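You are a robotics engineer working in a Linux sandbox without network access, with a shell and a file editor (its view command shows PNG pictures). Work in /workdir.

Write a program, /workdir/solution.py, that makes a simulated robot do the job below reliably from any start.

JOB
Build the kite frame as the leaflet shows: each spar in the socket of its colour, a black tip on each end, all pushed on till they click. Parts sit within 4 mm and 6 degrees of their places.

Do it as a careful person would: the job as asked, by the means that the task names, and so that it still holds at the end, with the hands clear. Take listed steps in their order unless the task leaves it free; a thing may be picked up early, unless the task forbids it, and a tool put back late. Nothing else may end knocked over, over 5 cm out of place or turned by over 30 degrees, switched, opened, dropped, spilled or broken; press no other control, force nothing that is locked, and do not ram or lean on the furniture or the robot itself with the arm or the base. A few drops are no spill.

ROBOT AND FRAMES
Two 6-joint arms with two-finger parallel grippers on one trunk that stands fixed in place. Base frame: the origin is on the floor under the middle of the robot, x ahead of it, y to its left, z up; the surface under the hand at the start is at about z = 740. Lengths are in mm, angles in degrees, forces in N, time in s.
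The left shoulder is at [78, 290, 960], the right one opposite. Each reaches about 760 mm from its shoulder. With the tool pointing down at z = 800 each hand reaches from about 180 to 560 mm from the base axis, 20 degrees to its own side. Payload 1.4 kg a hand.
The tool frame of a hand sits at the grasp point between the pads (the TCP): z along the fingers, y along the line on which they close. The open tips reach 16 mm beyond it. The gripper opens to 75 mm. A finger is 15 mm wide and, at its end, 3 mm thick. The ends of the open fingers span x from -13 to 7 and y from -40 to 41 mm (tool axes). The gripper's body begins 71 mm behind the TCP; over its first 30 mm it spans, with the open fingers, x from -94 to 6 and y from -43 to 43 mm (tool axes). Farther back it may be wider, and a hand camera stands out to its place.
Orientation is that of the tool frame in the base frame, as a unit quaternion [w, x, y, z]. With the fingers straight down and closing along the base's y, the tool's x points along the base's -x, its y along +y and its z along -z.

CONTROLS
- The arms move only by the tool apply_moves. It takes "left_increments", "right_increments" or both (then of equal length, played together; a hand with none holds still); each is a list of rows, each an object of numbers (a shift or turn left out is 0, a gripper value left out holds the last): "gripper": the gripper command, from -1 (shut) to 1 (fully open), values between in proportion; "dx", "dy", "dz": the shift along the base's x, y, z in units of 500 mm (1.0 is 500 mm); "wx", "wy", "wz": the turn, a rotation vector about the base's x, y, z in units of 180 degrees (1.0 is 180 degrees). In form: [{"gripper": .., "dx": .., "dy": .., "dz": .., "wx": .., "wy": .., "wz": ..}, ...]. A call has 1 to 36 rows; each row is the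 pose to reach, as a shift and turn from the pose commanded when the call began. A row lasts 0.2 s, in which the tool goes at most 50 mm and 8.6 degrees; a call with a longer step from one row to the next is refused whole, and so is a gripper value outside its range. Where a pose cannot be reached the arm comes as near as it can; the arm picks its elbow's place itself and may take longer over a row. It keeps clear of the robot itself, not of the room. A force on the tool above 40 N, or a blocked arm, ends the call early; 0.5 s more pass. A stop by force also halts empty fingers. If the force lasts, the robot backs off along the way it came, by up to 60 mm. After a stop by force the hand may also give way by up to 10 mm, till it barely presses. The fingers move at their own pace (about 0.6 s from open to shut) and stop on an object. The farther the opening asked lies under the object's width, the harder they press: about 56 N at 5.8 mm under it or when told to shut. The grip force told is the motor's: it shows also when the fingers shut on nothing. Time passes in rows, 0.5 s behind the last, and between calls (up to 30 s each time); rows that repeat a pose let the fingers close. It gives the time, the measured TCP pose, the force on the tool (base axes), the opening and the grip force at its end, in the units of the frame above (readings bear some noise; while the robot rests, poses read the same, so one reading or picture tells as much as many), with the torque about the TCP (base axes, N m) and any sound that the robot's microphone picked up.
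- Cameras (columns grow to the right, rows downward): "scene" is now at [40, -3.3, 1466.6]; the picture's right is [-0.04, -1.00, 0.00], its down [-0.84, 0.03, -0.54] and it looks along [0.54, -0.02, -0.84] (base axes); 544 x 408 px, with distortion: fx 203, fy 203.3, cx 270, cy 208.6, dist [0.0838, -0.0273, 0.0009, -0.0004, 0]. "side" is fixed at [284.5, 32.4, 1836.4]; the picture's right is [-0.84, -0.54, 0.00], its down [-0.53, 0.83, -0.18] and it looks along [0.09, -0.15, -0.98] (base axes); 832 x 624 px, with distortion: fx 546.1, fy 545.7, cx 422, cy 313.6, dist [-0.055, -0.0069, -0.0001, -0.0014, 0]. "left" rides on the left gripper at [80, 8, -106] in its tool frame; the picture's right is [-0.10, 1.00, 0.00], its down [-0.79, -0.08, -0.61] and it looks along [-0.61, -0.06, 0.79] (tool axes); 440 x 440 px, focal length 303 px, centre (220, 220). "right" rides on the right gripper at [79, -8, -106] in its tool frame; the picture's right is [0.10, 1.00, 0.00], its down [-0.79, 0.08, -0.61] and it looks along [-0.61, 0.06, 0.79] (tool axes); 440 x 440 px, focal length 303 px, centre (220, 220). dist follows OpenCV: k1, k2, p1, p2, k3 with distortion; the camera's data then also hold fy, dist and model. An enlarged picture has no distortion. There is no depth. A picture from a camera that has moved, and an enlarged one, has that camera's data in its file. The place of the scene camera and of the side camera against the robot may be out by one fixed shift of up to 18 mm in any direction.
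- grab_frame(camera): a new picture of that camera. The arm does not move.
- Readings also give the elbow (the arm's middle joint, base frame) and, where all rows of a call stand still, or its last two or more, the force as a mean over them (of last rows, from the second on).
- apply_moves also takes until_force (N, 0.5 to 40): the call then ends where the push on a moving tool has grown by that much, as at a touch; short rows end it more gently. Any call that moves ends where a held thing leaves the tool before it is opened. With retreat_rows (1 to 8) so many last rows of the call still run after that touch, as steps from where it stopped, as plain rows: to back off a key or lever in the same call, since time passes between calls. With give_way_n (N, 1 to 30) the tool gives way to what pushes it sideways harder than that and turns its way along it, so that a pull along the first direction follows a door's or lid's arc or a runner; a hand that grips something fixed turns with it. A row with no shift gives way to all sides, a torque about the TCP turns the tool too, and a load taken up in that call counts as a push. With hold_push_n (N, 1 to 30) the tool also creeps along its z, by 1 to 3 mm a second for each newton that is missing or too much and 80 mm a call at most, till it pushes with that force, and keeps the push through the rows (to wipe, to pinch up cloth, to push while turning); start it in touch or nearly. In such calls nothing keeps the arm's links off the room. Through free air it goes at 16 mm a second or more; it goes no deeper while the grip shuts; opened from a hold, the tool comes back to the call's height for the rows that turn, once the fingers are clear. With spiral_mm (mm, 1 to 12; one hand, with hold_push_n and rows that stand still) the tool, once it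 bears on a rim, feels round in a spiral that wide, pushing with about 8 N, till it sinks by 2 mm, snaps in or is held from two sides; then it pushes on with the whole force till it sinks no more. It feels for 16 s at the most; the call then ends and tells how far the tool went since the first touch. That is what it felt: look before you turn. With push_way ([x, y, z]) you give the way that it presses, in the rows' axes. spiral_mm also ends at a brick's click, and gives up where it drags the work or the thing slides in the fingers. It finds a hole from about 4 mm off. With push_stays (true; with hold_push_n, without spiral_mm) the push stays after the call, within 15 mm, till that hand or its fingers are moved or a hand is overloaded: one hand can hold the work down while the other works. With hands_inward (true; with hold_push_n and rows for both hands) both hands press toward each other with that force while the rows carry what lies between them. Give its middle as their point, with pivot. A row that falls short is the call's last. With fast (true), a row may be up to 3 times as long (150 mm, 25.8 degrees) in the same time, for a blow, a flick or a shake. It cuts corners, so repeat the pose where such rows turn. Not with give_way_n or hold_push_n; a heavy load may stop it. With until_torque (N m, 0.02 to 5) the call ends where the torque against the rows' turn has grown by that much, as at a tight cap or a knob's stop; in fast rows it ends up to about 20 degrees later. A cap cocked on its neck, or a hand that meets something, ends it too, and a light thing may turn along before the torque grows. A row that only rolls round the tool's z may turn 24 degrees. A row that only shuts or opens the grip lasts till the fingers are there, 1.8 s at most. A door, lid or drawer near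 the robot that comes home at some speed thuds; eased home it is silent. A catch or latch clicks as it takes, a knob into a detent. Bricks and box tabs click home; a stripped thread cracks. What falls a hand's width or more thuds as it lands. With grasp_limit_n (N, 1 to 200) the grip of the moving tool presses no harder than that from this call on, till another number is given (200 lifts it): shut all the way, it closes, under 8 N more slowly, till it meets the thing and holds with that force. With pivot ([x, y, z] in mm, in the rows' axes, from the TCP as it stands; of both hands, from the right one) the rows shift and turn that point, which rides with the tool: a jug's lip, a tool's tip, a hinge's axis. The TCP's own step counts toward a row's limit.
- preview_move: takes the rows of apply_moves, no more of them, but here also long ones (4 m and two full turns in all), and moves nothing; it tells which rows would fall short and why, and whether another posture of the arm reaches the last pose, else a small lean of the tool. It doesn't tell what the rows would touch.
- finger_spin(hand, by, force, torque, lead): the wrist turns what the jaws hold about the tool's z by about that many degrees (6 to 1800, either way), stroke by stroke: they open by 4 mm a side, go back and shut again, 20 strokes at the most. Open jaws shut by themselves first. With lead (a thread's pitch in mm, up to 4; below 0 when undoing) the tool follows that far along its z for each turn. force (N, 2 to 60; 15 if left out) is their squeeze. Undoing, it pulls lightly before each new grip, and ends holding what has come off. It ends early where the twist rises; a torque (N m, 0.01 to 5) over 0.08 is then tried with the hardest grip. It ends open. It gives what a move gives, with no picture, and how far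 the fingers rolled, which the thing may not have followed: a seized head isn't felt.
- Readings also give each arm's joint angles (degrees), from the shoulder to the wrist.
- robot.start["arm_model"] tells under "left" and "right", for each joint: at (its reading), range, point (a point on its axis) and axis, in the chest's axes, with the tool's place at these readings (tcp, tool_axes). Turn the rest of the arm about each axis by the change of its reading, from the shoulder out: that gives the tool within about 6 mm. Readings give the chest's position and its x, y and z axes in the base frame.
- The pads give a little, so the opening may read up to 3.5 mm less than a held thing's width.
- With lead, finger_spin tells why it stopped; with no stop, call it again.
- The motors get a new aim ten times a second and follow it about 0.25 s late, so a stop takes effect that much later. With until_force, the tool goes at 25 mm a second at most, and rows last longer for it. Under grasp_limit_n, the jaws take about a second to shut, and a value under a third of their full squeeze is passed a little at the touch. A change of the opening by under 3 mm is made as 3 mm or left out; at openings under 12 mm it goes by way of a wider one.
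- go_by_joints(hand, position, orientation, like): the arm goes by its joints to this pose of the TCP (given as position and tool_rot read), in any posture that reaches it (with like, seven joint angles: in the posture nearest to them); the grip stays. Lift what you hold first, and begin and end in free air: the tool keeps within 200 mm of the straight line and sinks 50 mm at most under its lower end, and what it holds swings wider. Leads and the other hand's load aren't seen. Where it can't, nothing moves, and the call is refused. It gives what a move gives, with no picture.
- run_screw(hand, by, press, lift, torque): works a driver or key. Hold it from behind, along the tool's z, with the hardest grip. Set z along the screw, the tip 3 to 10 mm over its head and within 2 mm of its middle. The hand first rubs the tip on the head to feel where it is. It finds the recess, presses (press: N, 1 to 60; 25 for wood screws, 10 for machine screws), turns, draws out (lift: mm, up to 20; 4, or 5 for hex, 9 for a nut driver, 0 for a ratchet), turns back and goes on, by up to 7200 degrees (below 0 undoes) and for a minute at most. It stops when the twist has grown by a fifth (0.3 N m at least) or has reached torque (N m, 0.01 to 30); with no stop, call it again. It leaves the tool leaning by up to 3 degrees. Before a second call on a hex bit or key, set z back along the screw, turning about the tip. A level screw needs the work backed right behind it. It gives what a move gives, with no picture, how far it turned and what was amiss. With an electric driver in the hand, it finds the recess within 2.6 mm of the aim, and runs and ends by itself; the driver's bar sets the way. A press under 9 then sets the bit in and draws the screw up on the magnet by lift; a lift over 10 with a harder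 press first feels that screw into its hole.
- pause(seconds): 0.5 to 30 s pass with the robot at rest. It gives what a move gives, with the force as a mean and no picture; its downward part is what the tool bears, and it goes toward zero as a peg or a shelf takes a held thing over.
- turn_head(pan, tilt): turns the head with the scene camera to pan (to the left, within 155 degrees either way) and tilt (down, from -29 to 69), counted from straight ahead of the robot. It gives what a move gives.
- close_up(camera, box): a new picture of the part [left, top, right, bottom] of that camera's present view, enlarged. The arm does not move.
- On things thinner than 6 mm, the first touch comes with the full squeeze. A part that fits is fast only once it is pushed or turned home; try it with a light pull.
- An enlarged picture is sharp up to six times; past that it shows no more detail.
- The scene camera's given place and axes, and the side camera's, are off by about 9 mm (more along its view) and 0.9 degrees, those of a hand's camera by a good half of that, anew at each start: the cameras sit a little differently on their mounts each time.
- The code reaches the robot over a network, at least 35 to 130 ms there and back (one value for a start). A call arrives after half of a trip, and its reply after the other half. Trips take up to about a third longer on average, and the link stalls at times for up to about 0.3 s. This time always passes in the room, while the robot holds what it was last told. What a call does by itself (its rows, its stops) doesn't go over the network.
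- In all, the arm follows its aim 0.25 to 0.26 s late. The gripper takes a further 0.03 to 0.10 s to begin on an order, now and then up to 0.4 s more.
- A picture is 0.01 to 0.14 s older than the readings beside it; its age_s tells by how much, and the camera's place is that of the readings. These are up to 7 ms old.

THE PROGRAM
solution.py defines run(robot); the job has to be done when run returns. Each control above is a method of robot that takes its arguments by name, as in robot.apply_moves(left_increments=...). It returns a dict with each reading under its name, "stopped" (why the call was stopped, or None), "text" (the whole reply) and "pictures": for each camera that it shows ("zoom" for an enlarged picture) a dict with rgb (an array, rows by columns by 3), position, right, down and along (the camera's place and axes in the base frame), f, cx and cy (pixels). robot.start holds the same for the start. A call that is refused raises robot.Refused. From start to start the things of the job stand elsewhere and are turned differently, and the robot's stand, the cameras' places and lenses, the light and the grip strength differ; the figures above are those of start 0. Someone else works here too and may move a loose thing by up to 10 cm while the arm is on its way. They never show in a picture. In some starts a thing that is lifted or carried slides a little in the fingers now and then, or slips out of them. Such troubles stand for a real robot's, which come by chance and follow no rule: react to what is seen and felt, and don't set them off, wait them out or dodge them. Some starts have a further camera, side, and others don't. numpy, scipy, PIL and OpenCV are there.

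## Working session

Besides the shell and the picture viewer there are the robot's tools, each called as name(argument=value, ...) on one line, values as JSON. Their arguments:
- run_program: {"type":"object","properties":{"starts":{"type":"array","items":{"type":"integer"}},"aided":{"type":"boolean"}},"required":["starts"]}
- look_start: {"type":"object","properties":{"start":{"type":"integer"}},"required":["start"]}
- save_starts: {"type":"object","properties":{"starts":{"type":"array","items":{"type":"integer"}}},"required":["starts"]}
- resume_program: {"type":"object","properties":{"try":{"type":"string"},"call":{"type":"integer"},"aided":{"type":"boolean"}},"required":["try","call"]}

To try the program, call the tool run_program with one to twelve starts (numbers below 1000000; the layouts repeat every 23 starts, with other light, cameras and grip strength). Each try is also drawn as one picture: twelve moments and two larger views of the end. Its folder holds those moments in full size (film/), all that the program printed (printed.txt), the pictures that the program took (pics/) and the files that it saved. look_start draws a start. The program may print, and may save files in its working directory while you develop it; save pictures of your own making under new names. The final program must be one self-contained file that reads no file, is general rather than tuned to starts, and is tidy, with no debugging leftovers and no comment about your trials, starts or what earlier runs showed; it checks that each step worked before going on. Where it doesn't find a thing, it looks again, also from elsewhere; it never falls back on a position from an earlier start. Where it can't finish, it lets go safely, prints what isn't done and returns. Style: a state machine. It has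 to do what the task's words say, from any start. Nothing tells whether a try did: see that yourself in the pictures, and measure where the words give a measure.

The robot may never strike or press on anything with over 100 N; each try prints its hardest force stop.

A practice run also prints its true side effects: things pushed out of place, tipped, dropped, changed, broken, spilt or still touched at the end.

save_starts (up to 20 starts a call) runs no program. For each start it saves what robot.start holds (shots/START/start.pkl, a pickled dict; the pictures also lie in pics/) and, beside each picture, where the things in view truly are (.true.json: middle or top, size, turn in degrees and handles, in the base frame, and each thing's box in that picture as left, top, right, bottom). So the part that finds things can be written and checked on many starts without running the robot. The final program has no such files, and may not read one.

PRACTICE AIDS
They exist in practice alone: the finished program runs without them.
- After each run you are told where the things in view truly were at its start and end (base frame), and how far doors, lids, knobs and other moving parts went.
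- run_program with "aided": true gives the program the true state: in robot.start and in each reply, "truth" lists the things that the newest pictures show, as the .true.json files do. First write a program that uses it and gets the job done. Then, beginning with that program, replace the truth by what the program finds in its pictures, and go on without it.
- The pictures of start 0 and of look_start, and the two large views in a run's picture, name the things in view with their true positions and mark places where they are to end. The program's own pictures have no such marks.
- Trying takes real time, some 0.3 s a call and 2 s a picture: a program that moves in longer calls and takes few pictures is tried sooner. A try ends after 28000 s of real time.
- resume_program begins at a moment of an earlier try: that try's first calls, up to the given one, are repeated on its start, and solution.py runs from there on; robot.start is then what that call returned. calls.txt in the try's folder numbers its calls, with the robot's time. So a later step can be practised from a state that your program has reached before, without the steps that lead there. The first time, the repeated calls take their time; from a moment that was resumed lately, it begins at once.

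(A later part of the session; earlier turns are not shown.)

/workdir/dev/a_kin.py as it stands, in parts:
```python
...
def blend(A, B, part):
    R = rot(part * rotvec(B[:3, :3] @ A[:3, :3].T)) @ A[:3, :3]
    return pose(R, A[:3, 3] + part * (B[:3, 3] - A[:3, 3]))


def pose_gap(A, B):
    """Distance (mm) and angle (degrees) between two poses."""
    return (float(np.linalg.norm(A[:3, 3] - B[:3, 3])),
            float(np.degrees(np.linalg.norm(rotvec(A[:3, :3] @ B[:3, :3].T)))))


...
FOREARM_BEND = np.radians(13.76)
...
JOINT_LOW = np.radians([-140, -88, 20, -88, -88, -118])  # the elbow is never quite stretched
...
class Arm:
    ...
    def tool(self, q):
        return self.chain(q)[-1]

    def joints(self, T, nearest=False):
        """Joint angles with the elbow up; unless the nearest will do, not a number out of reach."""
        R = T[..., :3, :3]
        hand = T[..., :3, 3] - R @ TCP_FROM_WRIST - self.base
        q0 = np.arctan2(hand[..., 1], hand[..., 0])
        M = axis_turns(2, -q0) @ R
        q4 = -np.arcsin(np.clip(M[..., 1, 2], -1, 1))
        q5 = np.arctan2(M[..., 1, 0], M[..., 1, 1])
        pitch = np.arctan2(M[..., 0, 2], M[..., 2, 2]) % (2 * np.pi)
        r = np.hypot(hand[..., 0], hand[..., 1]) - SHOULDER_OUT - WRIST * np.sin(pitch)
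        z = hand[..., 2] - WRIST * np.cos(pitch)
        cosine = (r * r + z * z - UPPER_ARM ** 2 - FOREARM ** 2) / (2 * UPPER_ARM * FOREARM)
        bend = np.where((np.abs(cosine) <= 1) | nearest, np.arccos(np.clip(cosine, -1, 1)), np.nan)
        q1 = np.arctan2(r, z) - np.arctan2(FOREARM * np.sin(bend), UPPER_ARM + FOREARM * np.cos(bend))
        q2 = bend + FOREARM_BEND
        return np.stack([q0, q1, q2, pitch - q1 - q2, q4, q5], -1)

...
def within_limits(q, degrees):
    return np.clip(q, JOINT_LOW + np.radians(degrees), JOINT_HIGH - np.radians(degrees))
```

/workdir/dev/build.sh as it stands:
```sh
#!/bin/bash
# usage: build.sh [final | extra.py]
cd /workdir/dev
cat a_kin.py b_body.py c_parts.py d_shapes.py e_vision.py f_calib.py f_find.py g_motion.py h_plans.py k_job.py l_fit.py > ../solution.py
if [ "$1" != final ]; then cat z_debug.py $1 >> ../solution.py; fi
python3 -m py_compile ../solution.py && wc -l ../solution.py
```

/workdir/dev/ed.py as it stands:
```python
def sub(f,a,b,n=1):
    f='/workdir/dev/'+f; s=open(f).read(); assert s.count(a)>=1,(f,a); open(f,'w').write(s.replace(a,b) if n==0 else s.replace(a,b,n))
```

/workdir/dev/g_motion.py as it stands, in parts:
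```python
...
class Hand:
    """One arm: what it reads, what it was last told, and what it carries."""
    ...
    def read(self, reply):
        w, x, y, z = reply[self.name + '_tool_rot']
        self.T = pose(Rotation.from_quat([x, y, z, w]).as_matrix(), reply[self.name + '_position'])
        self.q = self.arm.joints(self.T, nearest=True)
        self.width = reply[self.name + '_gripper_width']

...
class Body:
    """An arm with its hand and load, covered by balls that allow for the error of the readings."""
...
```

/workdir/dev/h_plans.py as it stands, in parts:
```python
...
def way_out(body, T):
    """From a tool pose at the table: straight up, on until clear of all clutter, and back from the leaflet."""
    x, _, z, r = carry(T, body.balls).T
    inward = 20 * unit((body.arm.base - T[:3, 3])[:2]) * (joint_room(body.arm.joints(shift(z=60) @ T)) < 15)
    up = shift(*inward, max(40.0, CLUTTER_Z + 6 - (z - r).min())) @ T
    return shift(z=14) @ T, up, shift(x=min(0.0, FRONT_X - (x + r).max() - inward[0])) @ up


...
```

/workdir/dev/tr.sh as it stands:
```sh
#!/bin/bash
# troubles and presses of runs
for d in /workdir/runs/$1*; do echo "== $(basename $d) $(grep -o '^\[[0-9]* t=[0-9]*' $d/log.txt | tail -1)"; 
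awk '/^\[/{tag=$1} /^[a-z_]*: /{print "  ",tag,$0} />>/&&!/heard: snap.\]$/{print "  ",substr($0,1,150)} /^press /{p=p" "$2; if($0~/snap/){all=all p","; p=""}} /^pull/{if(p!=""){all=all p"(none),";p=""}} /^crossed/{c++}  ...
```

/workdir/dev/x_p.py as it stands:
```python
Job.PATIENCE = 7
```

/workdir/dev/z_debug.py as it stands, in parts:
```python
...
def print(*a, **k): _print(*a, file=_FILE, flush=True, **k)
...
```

```bash
cd /workdir/dev; export OMP_NUM_THREADS=1 OPENBLAS_NUM_THREADS=1; PYTHONPATH=. python3 - <<'E'
from ed import sub
sub('a_kin.py', """        bend = np.where((np.abs(cosine) <= 1) | nearest, np.arccos(np.clip(cosine, -1, 1)), np.nan)
""", """        bend = np.where((np.abs(cosine) <= 1) | nearest, np.arccos(np.clip(cosine, -1, 1)), np.nan)
        if nearest:
            bend = np.maximum(bend, JOINT_LOW[2] + np.radians(1) - FOREARM_BEND)
""")
E
./build.sh x_p.py; cat z_debug.py; ls /workdir; ./tr.sh 037 2>/dev/null | grep -A25 177 | head -60
```

```text
1801 ../solution.py


# ---- development hooks (not part of the final program)
import pickle, time, os, traceback
np.set_printoptions(precision=1, suppress=True, linewidth=200)
_FILE = open('log.txt', 'w'); _print = print
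def print(*a, **k): _print(*a, file=_FILE, flush=True, **k)
_LOG = {'n': 0, 'tracks': [], 'views': [], 'moves': []}
_track = track
def _shape_name(s):
    return next((k for k, v in SHAPES.items() if v is s), None)
def track(view, shape, expected, spread, tilt, others=(), **k):
    fit = _track(view, shape, expected, spread, tilt, others, **k)
    if not hasattr(view, 'n'):
        view.n = len(_LOG['views'])
        _LOG['views'].append(dict(png=cv2.imencode('.png', view.rgb.astype(np.uint8))[1], T=view.T, f=view.f, centre=view.centre, tint=view.tint, call=_LOG['n'], tools=_LOG['tools']()))
    _LOG['tracks'].append(dict(view=view.n, name=_shape_name(shape), expected=expected, spread=spread, tilt=tilt, k=k, T=fit.T, support=fit.support, state=_LOG['state'],
                               others=[(_shape_name(s) or s.opening, T) for s, T in others]))
    if tilt != 17:
        print(f'      v{view.n} {_shape_name(shape)} {fit.support:.2f} d', place(inverse(expected), fit.T[:3, 3]), 'a %.1f' % angle_between(fit.T[:3, 0], expected[:3, 0]))
    return fit
_finger_shape = finger_shape
def finger_shape(opening):
    s = _finger_shape(opening); s.opening = opening; return s
class _Robot:
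    def __init__(s, r): s.r = r; s.start = r.start; s.Refused = r.Refused; s.t = 0; s.truth = None
    def __getattr__(s, name):
        def f(**k):
            r = getattr(s.r, name)(**k); _LOG['n'] += 1; s.t = r.get('time', s.t)
            s.truth = r.get('truth', s.truth)
            extra = [l for l in r['text'].split('\n') if not l.startswith(('left_', 'right_', 'time', 'chest', 'head', 'left j', 'right j')) and 'times;' not in l and 'stops so far' not in l and l.strip()]
            if (extra and name == 'apply_moves') or r.get('stopped'): print('   >>', _LOG['n'], r.get('stopped'), extra)
            return r
        return f
_play = Rig.play
def _logged_play(self, paths, *a, **k):
    rec = dict(call=_LOG['n'], state=_LOG.get('state'), rows={h.name: np.array(r) for h, r in paths.items()}, before={n: (h.aim, h.q) for n, h in self.hands.items()}); _LOG['moves'].append(rec)
    try: return _play(self, paths, *a, **k)
    finally: rec['after'] = {n: (h.aim, h.q, h.width) for n, h in self.hands.items()}
Rig.play = _logged_play
def _dump(j):
    P = lambda p: None if p is None else dict(name=p.name, T=p.T, known=p.known, laid=p.laid)
    return dict(loose=[P(p) for p in j.loose], fitted=list(j.fitted), layers=dict(j.table.layers), tints=j.rig.tints,
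                hands={n: dict(load=P(h.load), **{k: getattr(h, k) for k in ('mount', 'camera_error', 'aim', 'lead', 'opening', 'load_pose', 'working')}) for n, h in j.rig.hands.items()})
def _restore(j, d):
    if isinstance(d, str): d = pickle.load(open(__import__('glob').glob('/workdir/runs/' + d)[0], 'rb'))
    j.fitted += d['fitted']; j.rig.heard += [1] * len(d['fitted']); j.uncalibrated = []; j.table.layers.update(d['layers']); j.rig.tints = d['tints']
    def P(p):
        if p is None: return None
        q = Part(p['name'], np.zeros(3), j.fitted if p['name'] == 'cross' else []); q.T, q.known, q.laid = p['T'], p['known'], p['laid']; return q
    j.loose = [P(p) for p in d['loose']]
    for n, h in j.rig.hands.items():
        for k, v in d['hands'][n].items(): setattr(h, k, P(v) if k == 'load' else v)
def _wrap(name):
    f = getattr(Job, name)
    def g(self):
        _LOG['state'] = name; t = time.process_time()
        who = self.part.name if self.part and name in ('inspect', 'plan', 'pick') else ''
        if name != 'choose': print(f'[{_LOG["n"]} t={self.rig.robot.t:.0f}] {name} {who}', (self.part.spot if who else ''), (self.hand.name if name in ('pick', 'lay') else ''))
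        if name in ('present', 'survey', 'put_down') or (name == 'choose' and not self.fitter.load):
            pickle.dump(_dump(self), open(f'job_{_LOG["n"]}_{name}.pkl', 'wb'))
        r = f(self)
        if name in ('survey', 'scan'): print('    loose', [(p.name, p.spot.round()[:2].astype(int).tolist()) for p in self.loose])
        if name == 'calibrate': print('    errors', [h.camera_error for h in self.rig.hands.values()])
        if name == 'inspect': print('    at', self.part.spot, 'axis', self.part.T[:3, 0] * 10, 'support %.2f' % max([t['support'] for t in _LOG['tracks'][-12:]] + [0]))
        if name == 'plan' and self.grasp is not None: print('    grasp', 'working' if self.grasp is WORKING[self.part.sort] else (self.grasp.T[:3, 2] * 10, self.grasp.width), '%.1fs' % (time.process_time() - t))
        if name == 'lay': print('    laid', self.loose[-1].name, self.loose[-1].spot, self.loose[-1].T[:3, 0] * 10)
        if name == 'pick': print('    width', self.hand.width)
        return r
    g.__name__ = name; setattr(Job, name, g)
for _n in 'survey calibrate scan choose inspect plan pick put_down lay present align insert press release recover give_up finish'.split(): _wrap(_n)
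def _after(cls, name, text):
    f = getattr(cls, name)
    def g(self, *a, **k):
        r = f(self, *a, **k); t = text(_LOG['job'], a, k)
        if t: print(*t)
        return r
    setattr(cls, name, g)
_after(Rig, 'close_in', lambda j, a, k: ('      closed', j.gap()))
_after(Job, 'creep', lambda j, a, k: ('crossed' if k else 'in' if a[0] < 0 else 'back', j.gap()))
_after(Job, 'sight', lambda j, a, k: k and ('seen', j.gap()))
_after(Job, 'straightening', lambda j, a, k: _LOG.update(tilt=a[0]))
_after(Rig, 'play', lambda j, a, k: _LOG['state'] == 'press' and 'tilt' in _LOG and ('press', _LOG.pop('tilt'), j.gap(), 'snap' * (sum(j.rig.heard) - len(j.fitted))))
def run(robot):
    if 'left' not in robot.start.get('pictures', {}):
        old = pickle.load(open(__import__('glob').glob('/workdir/runs/' + FROM.split('/')[0] + '/start.pkl')[0], 'rb'))
        robot.start = {**old, **robot.start, 'pictures': old['pictures']}
    pickle.dump(dict(robot.start), open('start.pkl', 'wb'))
    job = _LOG['job'] = Job(_Robot(robot)); _LOG['tools'] = lambda: {n: (h.T, h.width) for n, h in job.rig.hands.items()}
    try:
        if globals().get('FROM'): _restore(job, FROM); _LOG['n'] = int(FROM.split('job_')[1].split('_')[0])
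        if globals().get('DEV_MAIN'): DEV_MAIN(job)
        else: job.run()
    except Exception: print(traceback.format_exc())
    finally:
        _FILE.close(); L = open('log.txt').read().split('\n'); _print(sum(' recover' in l for l in L), 'recoveries;', L[-2:][0][:150])
        pickle.dump({k: _LOG[k] for k in ('tracks', 'views', 'moves')}, open('tracks.pkl', 'wb'))
__pycache__
dev
pics
runs
shots
solution.py
start0
summ.py
== 037_start177 [89 t=170
   [68 pick: a pose is out of reach
   [75 recover: a pose is out of reach
   [76 recover: a pose is out of reach
   [77 recover: a pose is out of reach
   [78 recover: a pose is out of reach
   [79 recover: a pose is out of reach
   [80 recover: a pose is out of reach
   Not done: yellow spar, blue spar, green spar, red spar, tip of the yellow spar, tip of the blue spar, tip of the green spar, tip of the red spar
   presses:  crossings  close_ins 
== 037_start178 [445 t=942
   [61 pick: the cross does not lie as expected
      >> 361 stopped in row 1 (right hand): the force on the tool passed its limit at 40 N (the readings are from after the stop); the commanded pose is 
   [355 lay: a move was cut short: stopped in row 1 (right hand): the force on the tool passed its limit at 40 N (the readings are from after the stop); the commanded pose is now the measured one
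   The kite frame is built.
   presses:  0, 0, 0, 0, 0, 0, 0, 0, crossings 9 close_ins 20
== 037_start179 [480 t=965
   [400 inspect: the tip is not where it was seen
   [424 pick: the tip does not lie as expected
   The kite frame is built.
   presses:  0, 0, 0, 0, 0, 0, 0, 0, crossings 9 close_ins 26
== 037_start180 [506 t=1006
      >> 125 None ["right hand out of reach, approached as far as the arm can: row 1 (row 1: the arm can't take that pose from this posture; short by 0.0
   [119 lay: a move was cut short: out of reach
   [206 pick: the fingers stopped at 14.2 mm on the green
   [221 pick: the fingers stopped at 14.1 mm on the green
```

```bash
cd /workdir/dev; export OMP_NUM_THREADS=1 OPENBLAS_NUM_THREADS=1; cat t78.py; PYTHONPATH=. python3 t78.py 037_start177 68 90 2>&1 | cut -c1-220 | head -40; ls ../runs | tail -3
```

```text
exec(open('/workdir/dev/vlib.py').read())
np.set_printoptions(precision=1)
d=glob.glob('/workdir/runs/'+sys.argv[1]+'*')[0]; st=pickle.load(open(d+'/start.pkl','rb')); H={n:Hand(n,st) for n in SIDE}
for m in pickle.load(open(d+'/tracks.pkl','rb'))['moves']:
    if int(sys.argv[2])<=m['call']<=int(sys.argv[3]):
        for n in m['rows']:
            a,q,w=m['after'][n]; T=H[n].arm.tool(q); print(m['call'],m['state'],n,len(m['rows'][n]),'last',np.degrees(m['rows'][n][-1]),'q',np.degrees(q),T[:3,3],'z',T[:3,2]*10,'told',H[n].arm.tool(m['rows'][n][-1])[:3,3],w)
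Traceback (most recent call last):
  File "/workdir/dev/t78.py", line 1, in <module>
    exec(open('/workdir/dev/vlib.py').read())
    ~~~~^^^^^^^^^^^^^^^^^^^^^^^^^^^^^^^^^^^^^
  File "<string>", line 2, in <module>
  File "<string>", line 10, in <module>
ModuleNotFoundError: No module named 'cv2'
037_start183
037_start184
037_start185
```

```bash
cd /workdir/dev; export OMP_NUM_THREADS=1 OPENBLAS_NUM_THREADS=1; echo $PYTHONPATH; python3 t78.py 037_start177 68 90 2>&1 | cut -c1-220 | head -40; cat vlib.py | head -20
```

```text
68 pick right 16 last [-21.6  -4.4 113.4  71.1   0.  -31.6] q [-21.3  -3.3 112.4  70.9   0.3 -31.2] [ 254.9 -401.1  959.8] z [ -0.  -0. -10.] told [ 250. -400.  960.] 75.0
69 pick left 24 last [-28.1  46.4  65.1  48.2  -1.9  -4.9] q [-28.   46.2  65.3  48.3  -1.9  -5. ] [504.1  65.6 867.4] z [ 3.2 -1.3 -9.4] told [504.9  65.  867.1] 23.7
71 pick left 15 last [-29.1  75.6  24.9  63.2  -2.4  -7.7] q [-29.   75.1  25.3  63.   -2.4  -7.8] [545.1  32.2 800.2] z [ 2.7 -1.  -9.6] told [544.1  32.  797.2] 23.7
73 pick left 12 last [-28.9  80.7  21.2  60.9  -2.6  -8. ] q [-28.9  80.1  21.6  60.9  -2.4  -8.1] [552.7  28.7 772. ] z [ 2.8 -1.1 -9.5] told [553.1  29.2 768.8] 23.7
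74 pick left 2 last [-28.9  80.7  21.2  60.9  -2.6  -8. ] q [-28.9  80.1  21.6  60.8  -2.4  -8.1] [553.6  28.8 771.9] z [ 2.8 -1.1 -9.5] told [553.1  29.2 768.8] 4.2
75 recover left 2 last [-28.9  80.7  21.2  60.9  -2.6  -8. ] q [-28.9  80.4  21.   61.1  -2.5  -8.1] [553.6  28.8 771.9] z [ 2.8 -1.1 -9.5] told [553.1  29.2 768.8] 4.2
76 recover left 2 last [-28.9  80.7  21.2  60.9  -2.6  -8. ] q [-28.9  80.4  21.   61.1  -2.5  -8.1] [553.6  28.8 771.9] z [ 2.8 -1.1 -9.5] told [553.1  29.2 768.8] 4.2
77 recover left 2 last [-28.9  80.7  21.2  60.9  -2.6  -8. ] q [-28.9  80.4  21.   61.1  -2.5  -8.1] [553.6  28.8 771.9] z [ 2.8 -1.1 -9.5] told [553.1  29.2 768.8] 4.2
78 recover left 2 last [-28.9  80.7  21.2  60.9  -2.6  -8. ] q [-28.9  80.4  21.   61.1  -2.5  -8.1] [553.6  28.8 771.9] z [ 2.8 -1.1 -9.5] told [553.1  29.2 768.8] 4.2
79 recover left 2 last [-28.9  80.7  21.2  60.9  -2.6  -8. ] q [-28.9  80.4  21.   61.1  -2.5  -8.1] [553.6  28.8 771.9] z [ 2.8 -1.1 -9.5] told [553.1  29.2 768.8] 4.2
80 recover left 2 last [-28.9  80.7  21.2  60.9  -2.6  -8. ] q [-28.9  80.4  21.   61.1  -2.5  -8.1] [553.6  28.8 771.9] z [ 2.8 -1.1 -9.5] told [553.1  29.2 768.8] 4.2
81 recover left 2 last [-28.9  80.7  21.2  60.9  -2.6  -8. ] q [-28.9  80.4  21.   61.1  -2.5  -8.1] [553.6  28.8 771.9] z [ 2.8 -1.1 -9.5] told [553.1  29.2 768.8] 4.2
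84 lay left 25 last [ -2.2   9.2 135.5  16.3  -5.9 -16.2] q [ -2.1   9.2 135.7  16.4  -5.9 -16.3] [349.8 294.  813.2] z [ 3.2  0.9 -9.4] told [351.6 293.7 814.2] 4.2
85 lay left 4 last [ -2.3  17.5 139.2   3.9  -5.9 -16.2] q [ -2.2  16.9 138.9   4.3  -5.9 -16.3] [354.5 293.4 773.1] z [ 3.4  0.9 -9.3] told [351.6 293.1 769.2] 4.2
86 lay left 12 last [ -2.3  21.8 140.   -1.2  -5.9 -16.2] q [ -2.2  20.8 139.6  -0.3  -5.8 -16. ] [354.6 293.5 755.1] z [ 3.4  0.9 -9.4] told [351.6 293.1 750.1] 4.2
87 lay left 2 last [ -2.3  21.8 140.   -1.2  -5.9 -16.2] q [ -2.1  20.7 139.8  -0.1  -6.9 -15.8] [353.3 297.4 755.4] z [ 3.4  1.1 -9.3] told [351.6 293.1 750.1] 22.2
88 lay left 7 last [ -2.8   5.7 136.7  18.2  -6.  -16.7] q [ -2.7   6.3 137.3  18.   -6.5 -16.4] [338.7 293.6 819.1] z [ 3.2  1.  -9.4] told [343.2 290.9 823.9] 22.2
89 finish left 6 last [ 21.5  -4.3 113.1  71.   -0.   31.7] q [ 21.6  -3.9 114.   70.4  -0.4  31.5] [249.3 400.8 955.4] z [ -0.1   0.  -10. ] told [251.4 400.5 960.6] 22.2
import json,pickle,glob,time,sys,os
for f in ('a_kin','b_body','c_parts','d_shapes','e_vision','f_calib','f_find','g_motion','h_plans'): exec(open(f'/workdir/dev/{f}.py').read())
from PIL import Image
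np.set_printoptions(precision=2,suppress=True,linewidth=200)
def loadpic(f):
    d=json.load(open(f[:-4]+'.json')); d['rgb']=np.array(Image.open(f).convert('RGB')); return d
def draw(view,items,others=(),s=2,gam=.7):
    im=cv2.resize(((view.rgb/255)**gam*255).astype(np.uint8),None,fx=s,fy=s,interpolation=cv2.INTER_CUBIC)
    C=inverse(view.T)
    for shape,T,col in items:
        o=Outline(view,shape,C@T,[(a,C@b) for a,b in others]); px,n=o.seen(view,C@T)
        for p,k in zip(px,o.outer):
            cv2.circle(im,tuple(int(round(x)) for x in ((p+.5)*s-.5)*4),4,col if k else (255,255,0),-1,cv2.LINE_AA,2)
    return im
def sheet(ims,cols,f='/workdir/pics/m.png'):
    h=max(i.shape[0] for i in ims); w=max(i.shape[1] for i in ims); M=np.zeros((h*-(-len(ims)//cols),w*cols,3),np.uint8)
    for k,i in enumerate(ims): M[k//cols*h:k//cols*h+i.shape[0],k%cols*w:k%cols*w+i.shape[1]]=i
    Image.fromarray(M).save(f)
def toolT(r,h):
    q=r[h+'_tool_rot']; return pose(Rotation.from_quat([q[1],q[2],q[3],q[0]]).as_matrix(),r[h+'_position'])
```

```bash
cd /workdir/dev; export OMP_NUM_THREADS=1 OPENBLAS_NUM_THREADS=1; cat > t80.py <<'E'
exec(open('/workdir/dev/vlib.py').read())
d=glob.glob('/workdir/runs/037_start177')[0]; st=pickle.load(open(d+'/start.pkl','rb')); h=Hand('left',st)
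T=h.arm.tool(np.radians([-28.9,80.4,21.,61.1,-2.5,-8.1])); 
ps=way_out(Body(h,24),T)
for A,B in zip((T,)+ps,ps):
    for i in range(5):
        X=blend(A,B,(i+1)/5); q=within_limits(h.arm.joints(X,nearest=True),1); print(np.degrees(q), pose_gap(h.arm.tool(q),X))
E
python3 t80.py
```

```text
[-28.9   80.09  21.    61.41  -2.5   -8.1 ] (0.3032400045854262, 3.7962311771445605e-15)
[-28.9   79.78  21.    61.72  -2.5   -8.1 ] (0.6215007100867131, 3.7962311771445605e-15)
[-28.9   79.47  21.    62.03  -2.5   -8.1 ] (0.954754331805064, 3.7962311771445605e-15)
[-28.9   79.16  21.    62.34  -2.5   -8.1 ] (1.3029718495291318, 3.7962311771445605e-15)
[-28.9   78.86  21.    62.64  -2.5   -8.1 ] (1.666123019926162, 3.7962311771445605e-15)
[-28.9   76.13  25.29  61.08  -2.5   -8.1 ] (1.202161876938748e-13, 1.588544252184137e-14)
[-28.9   72.72  30.94  58.83  -2.5   -8.1 ] (1.139086659085919e-13, 9.146086821499747e-16)
[-28.9   70.05  35.08  57.37  -2.5   -8.1 ] (1.6829516315407049e-13, 1.5856242812184937e-14)
[-28.9   67.74  38.48  56.29  -2.5   -8.1 ] (2.2737367544323206e-13, 5.9846102868833525e-15)
[-28.9   65.64  41.4   55.45  -2.5   -8.1 ] (1.2079226507921703e-13, 1.1182584866104413e-14)
[-28.9   65.64  41.4   55.45  -2.5   -8.1 ] (1.2079226507921703e-13, 1.1182584866104413e-14)
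[-28.9   65.64  41.4   55.45  -2.5   -8.1 ] (1.2079226507921703e-13, 1.1182584866104413e-14)
[-28.9   65.64  41.4   55.45  -2.5   -8.1 ] (1.2079226507921703e-13, 1.1182584866104413e-14)
[-28.9   65.64  41.4   55.45  -2.5   -8.1 ] (1.2079226507921703e-13, 1.1182584866104413e-14)
[-28.9   65.64  41.4   55.45  -2.5   -8.1 ] (1.2079226507921703e-13, 1.1182584866104413e-14)
```

run_program(starts=[177,186,187,188,189,190,191,192,193,194,195,196])

```text
start 177: the program ran to its end; ended at 883 s after 442 calls; force stops 0; side effects: none; picture: runs/038_start177/film.png
truly, at the start (base frame, mm): centre cross middle [462.0, 163.0, 757.0], turned 68.0 degrees; yellow spar middle [595.0, -27.0, 759.0], turned -113.0 degrees; spar tip middle [634.0, 449.0, 761.0], turned -39.0 degrees; blue spar middle [616.0, 1.0, 759.0], turned -113.0 degrees; spar tip middle [460.0, -305.0, 761.0], turned 32.0 degrees; red spar middle [630.0, 32.0, 759.0], turned -113.0 degrees; spar tip middle [668.0, 422.0, 761.0], turned -39.0 degrees; green spar middle [590.0, -61.0, 759.0], turned -113.0 degrees; spar tip middle [497.0, -282.0, 761.0], turned 32.0 degrees; tip board middle [478.0, -295.0, 748.0], turned -58.0 degrees
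truly, at the end (base frame, mm): centre cross middle [406.0, 382.0, 757.0], turned -33.0 degrees; yellow spar middle [343.0, 422.0, 748.0], turned -123.0 degrees; spar tip middle [294.0, 454.0, 748.0], turned 57.0 degrees; blue spar middle [520.0, 307.0, 748.0], turned 57.0 degrees; spar tip middle [309.0, 232.0, 748.0], turned 147.0 degrees; red spar middle [458.0, 463.0, 748.0], turned 147.0 degrees; spar tip middle [622.0, 241.0, 747.0], turned -123.0 degrees; green spar middle [353.0, 301.0, 748.0], turned 147.0 degrees; spar tip middle [503.0, 531.0, 748.0], turned -33.0 degrees; tip board middle [478.0, -296.0, 748.0], turned -57.0 degrees
0 recoveries; The kite frame is built.

start 186: the program ran to its end; ended at 1024 s after 509 calls; force stops 0; side effects: none; picture: runs/038_start186/film.png
truly, at the start (base frame, mm): centre cross middle [511.0, 92.0, 757.0], turned 126.0 degrees; yellow spar middle [521.0, -275.0, 759.0], turned -74.0 degrees; spar tip middle [583.0, 273.0, 761.0], turned 27.0 degrees; blue spar middle [520.0, -239.0, 759.0], turned -74.0 degrees; spar tip middle [470.0, -409.0, 761.0], turned -28.0 degrees; red spar middle [510.0, -207.0, 759.0], turned -74.0 degrees; spar tip middle [622.0, 293.0, 761.0], turned 27.0 degrees; green spar middle [539.0, -305.0, 759.0], turned -74.0 degrees; spar tip middle [509.0, -429.0, 761.0], turned -28.0 degrees; tip board middle [489.0, -419.0, 748.0], turned -118.0 degrees; spar rest middle [516.0, -258.0, 750.0], turned -74.0 degrees; tip board middle [602.0, 282.0, 748.0], turned -63.0 degrees
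truly, at the end (base frame, mm): centre cross middle [447.0, 174.0, 757.0], turned -107.0 degrees; yellow spar middle [469.0, 245.0, 748.0], turned 162.0 degrees; spar tip middle [486.0, 302.0, 748.0], turned -17.0 degrees; blue spar middle [406.0, 44.0, 748.0], turned -17.0 degrees; spar tip middle [277.0, 227.0, 748.0], turned 73.0 degrees; red spar middle [539.0, 146.0, 748.0], turned 73.0 degrees; spar tip middle [370.0, -72.0, 747.0], turned 163.0 degrees; green spar middle [354.0, 203.0, 748.0], turned 73.0 degrees; spar tip middle [617.0, 121.0, 748.0], turned -107.0 degrees; tip board middle [488.0, -418.0, 748.0], turned -118.0 degrees; spar rest middle [516.0, -259.0, 750.0], turned -74.0 degrees; tip board middle [601.0, 281.0, 748.0], turned -62.0 degrees
2 recoveries; The kite frame is built.

start 187: the program ran to its end; ended at 941 s after 477 calls; force stops 0; side effects: none; picture: runs/038_start187/film.png
truly, at the start (base frame, mm): centre cross middle [472.0, 199.0, 757.0], turned 151.0 degrees; yellow spar middle [629.0, -189.0, 759.0], turned -67.0 degrees; spar tip middle [682.0, 425.0, 761.0], turned -38.0 degrees; blue spar middle [624.0, -154.0, 759.0], turned -67.0 degrees; spar tip middle [435.0, -254.0, 761.0], turned -15.0 degrees; red spar middle [611.0, -123.0, 759.0], turned -67.0 degrees; spar tip middle [716.0, 398.0, 761.0], turned -38.0 degrees; green spar middle [650.0, -217.0, 759.0], turned -67.0 degrees; spar tip middle [478.0, -265.0, 761.0], turned -15.0 degrees; tip board middle [455.0, -260.0, 748.0], turned -105.0 degrees
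truly, at the end (base frame, mm): centre cross middle [423.0, 257.0, 757.0], turned -26.0 degrees; yellow spar middle [356.0, 290.0, 748.0], turned -117.0 degrees; spar tip middle [502.0, 417.0, 748.0], turned -26.0 degrees; blue spar middle [545.0, 196.0, 748.0], turned 64.0 degrees; spar tip middle [654.0, 142.0, 747.0], turned -116.0 degrees; red spar middle [466.0, 344.0, 748.0], turned 154.0 degrees; spar tip middle [304.0, 317.0, 748.0], turned 63.0 degrees; green spar middle [380.0, 171.0, 748.0], turned 153.0 degrees; spar tip middle [343.0, 98.0, 748.0], turned 154.0 degrees; tip board middle [456.0, -255.0, 748.0], turned -105.0 degrees
2 recoveries; The kite frame is built.

start 188: the program ran to its end; ended at 929 s after 473 calls; force stops 0; side effects: none; picture: runs/038_start188/film.png
truly, at the start (base frame, mm): centre cross middle [560.0, 129.0, 757.0], turned -8.0 degrees; yellow spar middle [469.0, -46.0, 759.0], turned -77.0 degrees; spar tip middle [546.0, 377.0, 761.0], turned 26.0 degrees; blue spar middle [471.0, -11.0, 759.0], turned -77.0 degrees; spar tip middle [598.0, -257.0, 761.0], turned 28.0 degrees; red spar middle [463.0, 22.0, 759.0], turned -77.0 degrees; spar tip middle [585.0, 397.0, 761.0], turned 26.0 degrees; green spar middle [486.0, -77.0, 759.0], turned -77.0 degrees; spar tip middle [636.0, -236.0, 761.0], turned 28.0 degrees; spar rest middle [466.0, -29.0, 750.0], turned -77.0 degrees; tip board middle [617.0, -248.0, 748.0], turned -62.0 degrees; tip board middle [565.0, 386.0, 748.0], turned -63.0 degrees
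truly, at the end (base frame, mm): centre cross middle [405.0, 279.0, 757.0], turned -17.0 degrees; yellow spar middle [334.0, 301.0, 748.0], turned -107.0 degrees; spar tip middle [278.0, 319.0, 748.0], turned 73.0 degrees; blue spar middle [535.0, 239.0, 748.0], turned 73.0 degrees; spar tip middle [651.0, 203.0, 747.0], turned -107.0 degrees; red spar middle [433.0, 372.0, 748.0], turned 163.0 degrees; spar tip middle [352.0, 109.0, 748.0], turned -18.0 degrees; green spar middle [376.0, 187.0, 748.0], turned 163.0 degrees; spar tip middle [457.0, 450.0, 748.0], turned -17.0 degrees; tip board middle [565.0, 383.0, 748.0], turned -63.0 degrees; tip board middle [617.0, -249.0, 748.0], turned -62.0 degrees
1 recoveries; The kite frame is built.

start 189: the program ran to its end; ended at 959 s after 473 calls; force stops 0; side effects: none; picture: runs/038_start189/film.png
truly, at the start (base frame, mm): centre cross middle [423.0, 20.0, 757.0], turned -149.0 degrees; yellow spar middle [475.0, -197.0, 759.0], turned -68.0 degrees; spar tip middle [439.0, 366.0, 761.0], turned -31.0 degrees; blue spar middle [471.0, -162.0, 759.0], turned -68.0 degrees; spar tip middle [447.0, -396.0, 761.0], turned 3.0 degrees; red spar middle [458.0, -131.0, 759.0], turned -68.0 degrees; spar tip middle [477.0, 343.0, 761.0], turned -31.0 degrees; green spar middle [497.0, -225.0, 759.0], turned -68.0 degrees; spar tip middle [491.0, -393.0, 761.0], turned 3.0 degrees; tip board middle [468.0, -396.0, 748.0], turned -87.0 degrees; tip board middle [457.0, 354.0, 748.0], turned -121.0 degrees; spar rest middle [469.0, -181.0, 750.0], turned -68.0 degrees
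truly, at the end (base frame, mm): centre cross middle [401.0, 93.0, 757.0], turned -121.0 degrees; yellow spar middle [439.0, 157.0, 748.0], turned -31.0 degrees; spar tip middle [268.0, -128.0, 747.0], turned 149.0 degrees; blue spar middle [330.0, -24.0, 748.0], turned -31.0 degrees; spar tip middle [248.0, 185.0, 748.0], turned 59.0 degrees; red spar middle [484.0, 44.0, 748.0], turned 59.0 degrees; spar tip middle [469.0, 208.0, 748.0], turned -31.0 degrees; green spar middle [318.0, 143.0, 748.0], turned 59.0 degrees; spar tip middle [554.0, 2.0, 748.0], turned -121.0 degrees; tip board middle [457.0, 354.0, 748.0], turned -121.0 degrees; tip board middle [467.0, -397.0, 748.0], turned -87.0 degrees; spar rest middle [469.0, -181.0, 750.0], turned -68.0 degrees
2 recoveries; The kite frame is built.

start 190: the program ran to its end; ended at 978 s after 470 calls; force stops 0; side effects: none; picture: runs/038_start190/film.png
truly, at the start (base frame, mm): centre cross middle [476.0, -104.0, 757.0], turned -157.0 degrees; yellow spar middle [455.0, -287.0, 759.0], turned -92.0 degrees; spar tip middle [620.0, 283.0, 761.0], turned -33.0 degrees; blue spar middle [465.0, -253.0, 759.0], turned -92.0 degrees; spar tip middle [524.0, -421.0, 761.0], turned -34.0 degrees; red spar middle [466.0, -219.0, 759.0], turned -92.0 degrees; spar tip middle [657.0, 260.0, 761.0], turned -33.0 degrees; green spar middle [463.0, -321.0, 759.0], turned -92.0 degrees; spar tip middle [560.0, -446.0, 761.0], turned -34.0 degrees; tip board middle [540.0, -434.0, 748.0], turned -124.0 degrees; spar rest middle [455.0, -269.0, 750.0], turned -92.0 degrees
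truly, at the end (base frame, mm): centre cross middle [442.0, 214.0, 757.0], turned -29.0 degrees; yellow spar middle [377.0, 250.0, 748.0], turned -119.0 degrees; spar tip middle [668.0, 89.0, 747.0], turned -119.0 degrees; blue spar middle [562.0, 148.0, 748.0], turned 61.0 degrees; spar tip middle [356.0, 59.0, 748.0], turned 151.0 degrees; red spar middle [489.0, 299.0, 748.0], turned 151.0 degrees; spar tip middle [325.0, 279.0, 748.0], turned 61.0 degrees; green spar middle [395.0, 130.0, 748.0], turned 151.0 degrees; spar tip middle [528.0, 370.0, 748.0], turned -29.0 degrees; spar rest middle [455.0, -280.0, 750.0], turned -91.0 degrees; tip board middle [538.0, -436.0, 748.0], turned -123.0 degrees
0 recoveries; The kite frame is built.

start 191: the program ran to its end; ended at 840 s after 431 calls; force stops 0; side effects: none; picture: runs/038_start191/film.png
truly, at the start (base frame, mm): centre cross middle [514.0, 402.0, 757.0], turned 2.0 degrees; yellow spar middle [611.0, -284.0, 759.0], turned -103.0 degrees; spar tip middle [450.0, 275.0, 761.0], turned -16.0 degrees; blue spar middle [627.0, -253.0, 759.0], turned -103.0 degrees; spar tip middle [472.0, -426.0, 761.0], turned 34.0 degrees; red spar middle [635.0, -220.0, 759.0], turned -103.0 degrees; spar tip middle [493.0, 263.0, 761.0], turned -16.0 degrees; green spar middle [612.0, -319.0, 759.0], turned -103.0 degrees; spar tip middle [508.0, -401.0, 761.0], turned 34.0 degrees; tip board middle [470.0, 268.0, 748.0], turned -105.0 degrees; tip board middle [490.0, -415.0, 748.0], turned -55.0 degrees; spar rest middle [615.0, -267.0, 750.0], turned -103.0 degrees
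truly, at the end (base frame, mm): centre cross middle [403.0, 62.0, 757.0], turned 30.0 degrees; yellow spar middle [339.0, 25.0, 748.0], turned -60.0 degrees; spar tip middle [287.0, -4.0, 748.0], turned 120.0 degrees; blue spar middle [521.0, 131.0, 748.0], turned 120.0 degrees; spar tip middle [314.0, 217.0, 748.0], turned 30.0 degrees; red spar middle [355.0, 146.0, 748.0], turned -150.0 degrees; spar tip middle [627.0, 191.0, 747.0], turned -60.0 degrees; green spar middle [451.0, -21.0, 748.0], turned -150.0 degrees; spar tip middle [492.0, -92.0, 748.0], turned -150.0 degrees; tip board middle [489.0, -414.0, 748.0], turned -54.0 degrees; tip board middle [469.0, 267.0, 748.0], turned -105.0 degrees; spar rest middle [613.0, -270.0, 750.0], turned -102.0 degrees
0 recoveries; The kite frame is built.

start 192: the program ran to its end; ended at 969 s after 481 calls; force stops 0; side effects: none; picture: runs/038_start192/film.png
truly, at the start (base frame, mm): centre cross middle [464.0, 402.0, 757.0], turned -155.0 degrees; yellow spar middle [505.0, -33.0, 759.0], turned -59.0 degrees; spar tip middle [570.0, 460.0, 761.0], turned 0.0 degrees; blue spar middle [495.0, 1.0, 759.0], turned -59.0 degrees; spar tip middle [374.0, -262.0, 761.0], turned -2.0 degrees; red spar middle [478.0, 30.0, 759.0], turned -59.0 degrees; spar tip middle [614.0, 460.0, 761.0], turned 0.0 degrees; green spar middle [530.0, -57.0, 759.0], turned -59.0 degrees; spar tip middle [418.0, -264.0, 761.0], turned -2.0 degrees; tip board middle [395.0, -264.0, 748.0], turned -92.0 degrees; tip board middle [591.0, 459.0, 748.0], turned -89.0 degrees
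truly, at the end (base frame, mm): centre cross middle [367.0, 342.0, 757.0], turned 1.0 degrees; yellow spar middle [293.0, 341.0, 748.0], turned -89.0 degrees; spar tip middle [234.0, 340.0, 748.0], turned 91.0 degrees; blue spar middle [504.0, 343.0, 748.0], turned 91.0 degrees; spar tip middle [369.0, 163.0, 748.0], turned -179.0 degrees; red spar middle [366.0, 438.0, 748.0], turned -179.0 degrees; spar tip middle [625.0, 345.0, 747.0], turned -89.0 degrees; green spar middle [368.0, 245.0, 748.0], turned 1.0 degrees; spar tip middle [365.0, 520.0, 748.0], turned 1.0 degrees; tip board middle [394.0, -262.0, 748.0], turned -93.0 degrees; tip board middle [475.0, 261.0, 748.0], turned -86.0 degrees
2 recoveries; The kite frame is built.

start 193: the program ran to its end; ended at 893 s after 448 calls; force stops 0; side effects: none; picture: runs/038_start193/film.png
truly, at the start (base frame, mm): centre cross middle [519.0, 279.0, 757.0], turned 26.0 degrees; yellow spar middle [597.0, -261.0, 759.0], turned -91.0 degrees; spar tip middle [627.0, 280.0, 761.0], turned -4.0 degrees; blue spar middle [607.0, -227.0, 759.0], turned -91.0 degrees; spar tip middle [603.0, -386.0, 761.0], turned 32.0 degrees; red spar middle [607.0, -193.0, 759.0], turned -91.0 degrees; spar tip middle [670.0, 277.0, 761.0], turned -4.0 degrees; green spar middle [606.0, -295.0, 759.0], turned -91.0 degrees; spar tip middle [640.0, -363.0, 761.0], turned 32.0 degrees; tip board middle [621.0, -376.0, 748.0], turned -58.0 degrees; spar rest middle [597.0, -244.0, 750.0], turned -91.0 degrees
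truly, at the end (base frame, mm): centre cross middle [444.0, 219.0, 757.0], turned -32.0 degrees; yellow spar middle [381.0, 258.0, 748.0], turned -122.0 degrees; spar tip middle [663.0, 82.0, 747.0], turned -121.0 degrees; blue spar middle [560.0, 146.0, 748.0], turned 58.0 degrees; spar tip middle [349.0, 68.0, 748.0], turned 148.0 degrees; red spar middle [496.0, 301.0, 748.0], turned 148.0 degrees; spar tip middle [331.0, 290.0, 748.0], turned 58.0 degrees; green spar middle [393.0, 137.0, 748.0], turned 148.0 degrees; spar tip middle [539.0, 370.0, 748.0], turned -32.0 degrees; tip board middle [620.0, -377.0, 748.0], turned -57.0 degrees; spar rest middle [597.0, -251.0, 750.0], turned -91.0 degrees
3 recoveries; The kite frame is built.

start 194: the program ran to its end; ended at 882 s after 440 calls; force stops 0; side effects: none; picture: runs/038_start194/film.png
truly, at the start (base frame, mm): centre cross middle [575.0, 227.0, 757.0], turned 154.0 degrees; yellow spar middle [565.0, -273.0, 759.0], turned -80.0 degrees; spar tip middle [446.0, 203.0, 761.0], turned 8.0 degrees; blue spar middle [569.0, -238.0, 759.0], turned -80.0 degrees; spar tip middle [482.0, -410.0, 761.0], turned 14.0 degrees; red spar middle [563.0, -204.0, 759.0], turned -80.0 degrees; spar tip middle [489.0, 209.0, 761.0], turned 8.0 degrees; green spar middle [580.0, -305.0, 759.0], turned -80.0 degrees; spar tip middle [525.0, -399.0, 761.0], turned 14.0 degrees; tip board middle [467.0, 205.0, 748.0], turned -82.0 degrees; tip board middle [503.0, -405.0, 748.0], turned -75.0 degrees; spar rest middle [562.0, -256.0, 750.0], turned -80.0 degrees
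truly, at the end (base frame, mm): centre cross middle [387.0, 65.0, 757.0], turned 14.0 degrees; yellow spar middle [315.0, 47.0, 748.0], turned -77.0 degrees; spar tip middle [638.0, 126.0, 747.0], turned -76.0 degrees; blue spar middle [520.0, 97.0, 748.0], turned 104.0 degrees; spar tip middle [429.0, -109.0, 748.0], turned -166.0 degrees; red spar middle [364.0, 159.0, 748.0], turned -166.0 degrees; spar tip middle [258.0, 33.0, 748.0], turned 104.0 degrees; green spar middle [410.0, -29.0, 748.0], turned -167.0 degrees; spar tip middle [345.0, 238.0, 748.0], turned 14.0 degrees; tip board middle [501.0, -406.0, 748.0], turned -76.0 degrees; tip board middle [467.0, 204.0, 748.0], turned -83.0 degrees; spar rest middle [564.0, -261.0, 750.0], turned -80.0 degrees
0 recoveries; The kite frame is built.

start 195: the program ran to its end; ended at 881 s after 447 calls; force stops 0; side effects: none; picture: runs/038_start195/film.png
truly, at the start (base frame, mm): centre cross middle [502.0, 298.0, 757.0], turned 21.0 degrees; yellow spar middle [547.0, -195.0, 759.0], turned -94.0 degrees; spar tip middle [508.0, 404.0, 761.0], turned -20.0 degrees; blue spar middle [558.0, -162.0, 759.0], turned -94.0 degrees; spar tip middle [504.0, -389.0, 761.0], turned -32.0 degrees; red spar middle [560.0, -128.0, 759.0], turned -94.0 degrees; spar tip middle [550.0, 389.0, 761.0], turned -20.0 degrees; green spar middle [553.0, -230.0, 759.0], turned -94.0 degrees; spar tip middle [542.0, -412.0, 761.0], turned -32.0 degrees; tip board middle [528.0, 395.0, 748.0], turned -110.0 degrees; tip board middle [522.0, -401.0, 748.0], turned -122.0 degrees; spar rest middle [548.0, -178.0, 750.0], turned -94.0 degrees; leaflet middle [784.0, 142.0, 873.0], turned -96.0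 degrees
truly, at the end (base frame, mm): centre cross middle [407.0, 162.0, 757.0], turned -120.0 degrees; yellow spar middle [444.0, 226.0, 748.0], turned 150.0 degrees; spar tip middle [278.0, -62.0, 747.0], turned 150.0 degrees; blue spar middle [339.0, 44.0, 748.0], turned -30.0 degrees; spar tip middle [252.0, 251.0, 748.0], turned 60.0 degrees; red spar middle [491.0, 114.0, 748.0], turned 60.0 degrees; spar tip middle [473.0, 278.0, 748.0], turned -30.0 degrees; green spar middle [323.0, 210.0, 748.0], turned 60.0 degrees; spar tip middle [561.0, 73.0, 748.0], turned -120.0 degrees; tip board middle [521.0, -401.0, 748.0], turned -122.0 degrees; tip board middle [527.0, 396.0, 748.0], turned -110.0 degrees; spar rest middle [548.0, -178.0, 750.0], turned -94.0 degrees
1 recoveries; The kite frame is built.

start 196: the program ran to its end; ended at 954 s after 497 calls; force stops 0; side effects: none; picture: runs/038_start196/film.png
truly, at the start (base frame, mm): centre cross middle [418.0, 244.0, 757.0], turned 115.0 degrees; yellow spar middle [590.0, -248.0, 759.0], turned -62.0 degrees; spar tip middle [596.0, 167.0, 761.0], turned 30.0 degrees; blue spar middle [582.0, -214.0, 759.0], turned -62.0 degrees; spar tip middle [472.0, -455.0, 761.0], turned 34.0 degrees; red spar middle [566.0, -184.0, 759.0], turned -62.0 degrees; spar tip middle [634.0, 189.0, 761.0], turned 30.0 degrees; green spar middle [614.0, -274.0, 759.0], turned -62.0 degrees; spar tip middle [508.0, -430.0, 761.0], turned 34.0 degrees; tip board middle [490.0, -444.0, 748.0], turned -56.0 degrees; tip board middle [614.0, 177.0, 748.0], turned -60.0 degrees
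truly, at the end (base frame, mm): centre cross middle [405.0, 82.0, 757.0], turned -122.0 degrees; yellow spar middle [445.0, 145.0, 748.0], turned 147.0 degrees; spar tip middle [267.0, -136.0, 747.0], turned -32.0 degrees; blue spar middle [332.0, -33.0, 748.0], turned -32.0 degrees; spar tip middle [255.0, 178.0, 748.0], turned 58.0 degrees; red spar middle [487.0, 30.0, 748.0], turned 58.0 degrees; spar tip middle [477.0, 194.0, 748.0], turned -32.0 degrees; green spar middle [324.0, 134.0, 748.0], turned 57.0 degrees; spar tip middle [556.0, -14.0, 748.0], turned -122.0 degrees; tip board middle [488.0, -445.0, 748.0], turned -57.0 degrees; spar rest middle [583.0, -239.0, 750.0], turned -60.0 degrees
3 recoveries; The kite frame is built.
```

```bash
cd /workdir/dev; ./tr.sh 038 | cut -c1-200; grep -v "^      " ../runs/038_start192/log.txt | head -70 | cut -c1-200; ls ../runs/038_start192 | head -30
```

```text
== 038_start177 [441 t=881
   The kite frame is built.
   presses:  0, 0, 0, 0, 0, 0, 0, 0, crossings 9 close_ins 26
== 038_start186 [508 t=1021
   [315 press: the part has not clicked
      >> 323 None ['heard: pop']
      >> 355 None ['heard: snap, snap']
   [358 pick: the tip does not lie as expected
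   The kite frame is built.
   presses:  0, 0, 0, 0, 0 -3 3 0, 0, 0, 0, crossings 10 close_ins 36
== 038_start187 [476 t=939
   [301 pick: the tip does not lie as expected
   [406 pick: the fingers stopped at 0.0 mm on the tip
   The kite frame is built.
   presses:  0, 0, 0, 0, 0, 0, 0, 0, crossings 8 close_ins 23
== 038_start188 [472 t=927
   [303 pick: the tip does not lie as expected
   The kite frame is built.
   presses:  0, 0, 0, 0, 0, 0, 0, 0, crossings 8 close_ins 18
== 038_start189 [472 t=956
   [63 pick: the cross does not lie as expected
   [303 press: the part has not clicked
   The kite frame is built.
   presses:  0, 0, 0, 0, 0 -3 3 0, 0, 0, 0, crossings 10 close_ins 30
== 038_start190 [469 t=975
   The kite frame is built.
   presses:  0, 0, 0, 0, 0, 0, 0, 0, crossings 9 close_ins 29
== 038_start191 [430 t=837
   The kite frame is built.
   presses:  0, 0, 0, 0, 0, 0, 0, 0, crossings 9 close_ins 26
== 038_start192 [480 t=968
   [64 pick: the cross does not lie as expected
   [257 pick: a pose is out of reach
   The kite frame is built.
   presses:  0, 0, 0, 0, 0, 0, 0, 0, crossings 9 close_ins 31
== 038_start193 [447 t=891
   [263 pick: the tip does not lie as expected
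   [298 pick: the tip does not lie as expected
      >> 437 None ["right hand out of reach, approached as far as the arm can: row 1 (row 1: the arm can't take that pose from this posture; short by 0.0
   [436 release: a move was cut short: out of reach
   The kite frame is built.
   presses:  0, 0, 0, 0, 0, 0, 0, 0, crossings 9 close_ins 22
== 038_start194 [439 t=879
   The kite frame is built.
   presses:  0, 0, 0, 0, 0, 0, 0, 0, crossings 9 close_ins 24
== 038_start195 [446 t=877
   [67 pick: the cross does not lie as expected
   The kite frame is built.
   presses:  0, 0, 0, 0, 0, 0, 0, 0, crossings 9 close_ins 25
== 038_start196 [496 t=950
   [229 pick: a pose is out of reach
   [272 pick: the tip does not lie as expected
   [279 inspect: the tip is not where it was seen
   The kite frame is built.
   presses:  0, 0, 0, 0, 0, 0, 0, 0, crossings 9 close_ins 28
[0 t=0] survey   
    loose [('cross', [443, 366]), ('tip', [594, 430]), ('tip', [550, 429]), ('yellow', [462, -79]), ('blue', [398, -77]), ('green', [468, -116]), ('red', [415, -27]), ('tip', [405, -300]), ('tip', [35
[17 t=2] calibrate   
    errors [array([4.5, 2. , 7. ]), array([0., 0., 0.])]
[20 t=37] calibrate   
    errors [array([4.5, 2. , 7. ]), array([-0.3,  2.1,  0.2])]
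[23 t=46] scan   
    loose [('cross', [443, 366]), ('tip', [594, 430]), ('tip', [550, 429]), ('yellow', [462, -79]), ('blue', [398, -77]), ('green', [468, -116]), ('red', [415, -27]), ('tip', [405, -300]), ('tip', [35
[23 t=46] inspect cross [443.  365.8 755. ] 
    at [456.1 404.3 749.4] axis [-9.1 -4.   0.7] support 0.94
[26 t=48] inspect tip [594.  430.2 755. ] 
    at [605.7 455.5 746.6] axis [-0.2 10.   0.1] support 0.88
[29 t=55] plan tip [605.7 455.5 746.6] 
    grasp (array([-0. , -4.7, -8.8]), 25.0) 1.0s
[29 t=55] pick tip [605.7 455.5 746.6] left
    width 25.5
[37 t=75] lay   left
    laid tip [ 249.2 -129.2  747. ] [ 7.1 -7.1  0. ]
[44 t=89] inspect tip [550.1 429.2 755. ] 
    at [607.9 454.8 747.4] axis [-0.  10.  -0.2] support 0.94
[47 t=94] plan tip [607.9 454.8 747.4] 
    grasp (array([ 1.6, -3.4, -9.3]), 25.666666666666668) 0.9s
[47 t=94] pick tip [607.9 454.8 747.4] left
    width 25.0
[57 t=118] lay   left
    laid tip [271.3 133.5 747. ] [ 8.7 -5.   0. ]
[64 t=132] plan cross [456.1 404.3 749.4] 
    grasp (array([-1.7,  0. , -9.8]), 7.0) 0.6s
[64 t=132] pick cross [456.1 404.3 749.4] left
pick: the cross does not lie as expected
[69 t=144] recover   
[69 t=144] inspect cross [455.8 396.5 747.6] 
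    at [354.2 377.7 760.5] axis [-9.2 -3.8  1.1] support 0.87
[72 t=146] plan cross [354.2 377.7 760.5] 
    grasp (array([  0.,   0., -10.]), 7.0) 0.6s
[72 t=146] pick cross [354.2 377.7 760.5] left
    width 7.0
[82 t=170] lay   left
    laid cross [280. 300. 754.] [-2.6 -9.7  0. ]
[89 t=182] plan cross [280. 300. 754.] 
    grasp working 0.0s
[89 t=182] pick cross [280. 300. 754.] left
    width 7.0
[99 t=204] inspect yellow [462.4 -79.3 755. ] 
    at [477.4 -46.2 770.4] axis [ 8.6  5.  -0.4] support 0.82
[103 t=211] plan yellow [477.4 -46.2 770.4] 
    grasp (array([ 3.4,  0. , -9.4]), 4.8) 0.7s
[103 t=211] pick yellow [477.4 -46.2 770.4] right
    width 4.4
[114 t=235] lay   right
    laid yellow [ 520.  -287.   744.8] [ -0. -10.   0.]
[121 t=248] plan yellow [ 520.  -287.   744.8] 
    grasp working 0.0s
[121 t=248] pick yellow [ 520.  -287.   744.8] right
    width 4.7
[129 t=263] present   
[136 t=280] align   
[141 t=285] insert   
crossed [-4.7 -0.2  0.5]
in [-16.2   0.7  -1.2]
seen [-14.8  -0.2  -0.3]
[144 t=291] press   
   >> 145 None ['heard: snap']
press 0 [-16.5  -1.   -0.3] snap
[145 t=295] release   
[148 t=304] inspect blue [398.5 -77.1 755. ] 
    at [411.5 -41.  760.4] axis [8.8 4.8 0.3] support 0.86
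[152 t=309] plan blue [411.5 -41.  760.4] 
    grasp (array([  0.,   0., -10.]), 4.8) 1.4s
[152 t=309] pick blue [411.5 -41.  760.4] right
calls.txt
film
film.png
job_0_survey.pkl
job_103_choose.pkl
job_121_choose.pkl
job_129_present.pkl
job_148_choose.pkl
job_152_choose.pkl
job_168_choose.pkl
job_176_present.pkl
job_193_choose.pkl
job_197_choose.pkl
job_215_choose.pkl
job_223_present.pkl
job_23_choose.pkl
job_253_choose.pkl
job_257_choose.pkl
job_262_choose.pkl
job_26_choose.pkl
job_280_choose.pkl
job_288_present.pkl
job_29_choose.pkl
job_310_choose.pkl
job_321_present.pkl
job_340_choose.pkl
job_351_present.pkl
job_369_choose.pkl
job_373_choose.pkl
job_37_choose.pkl
```

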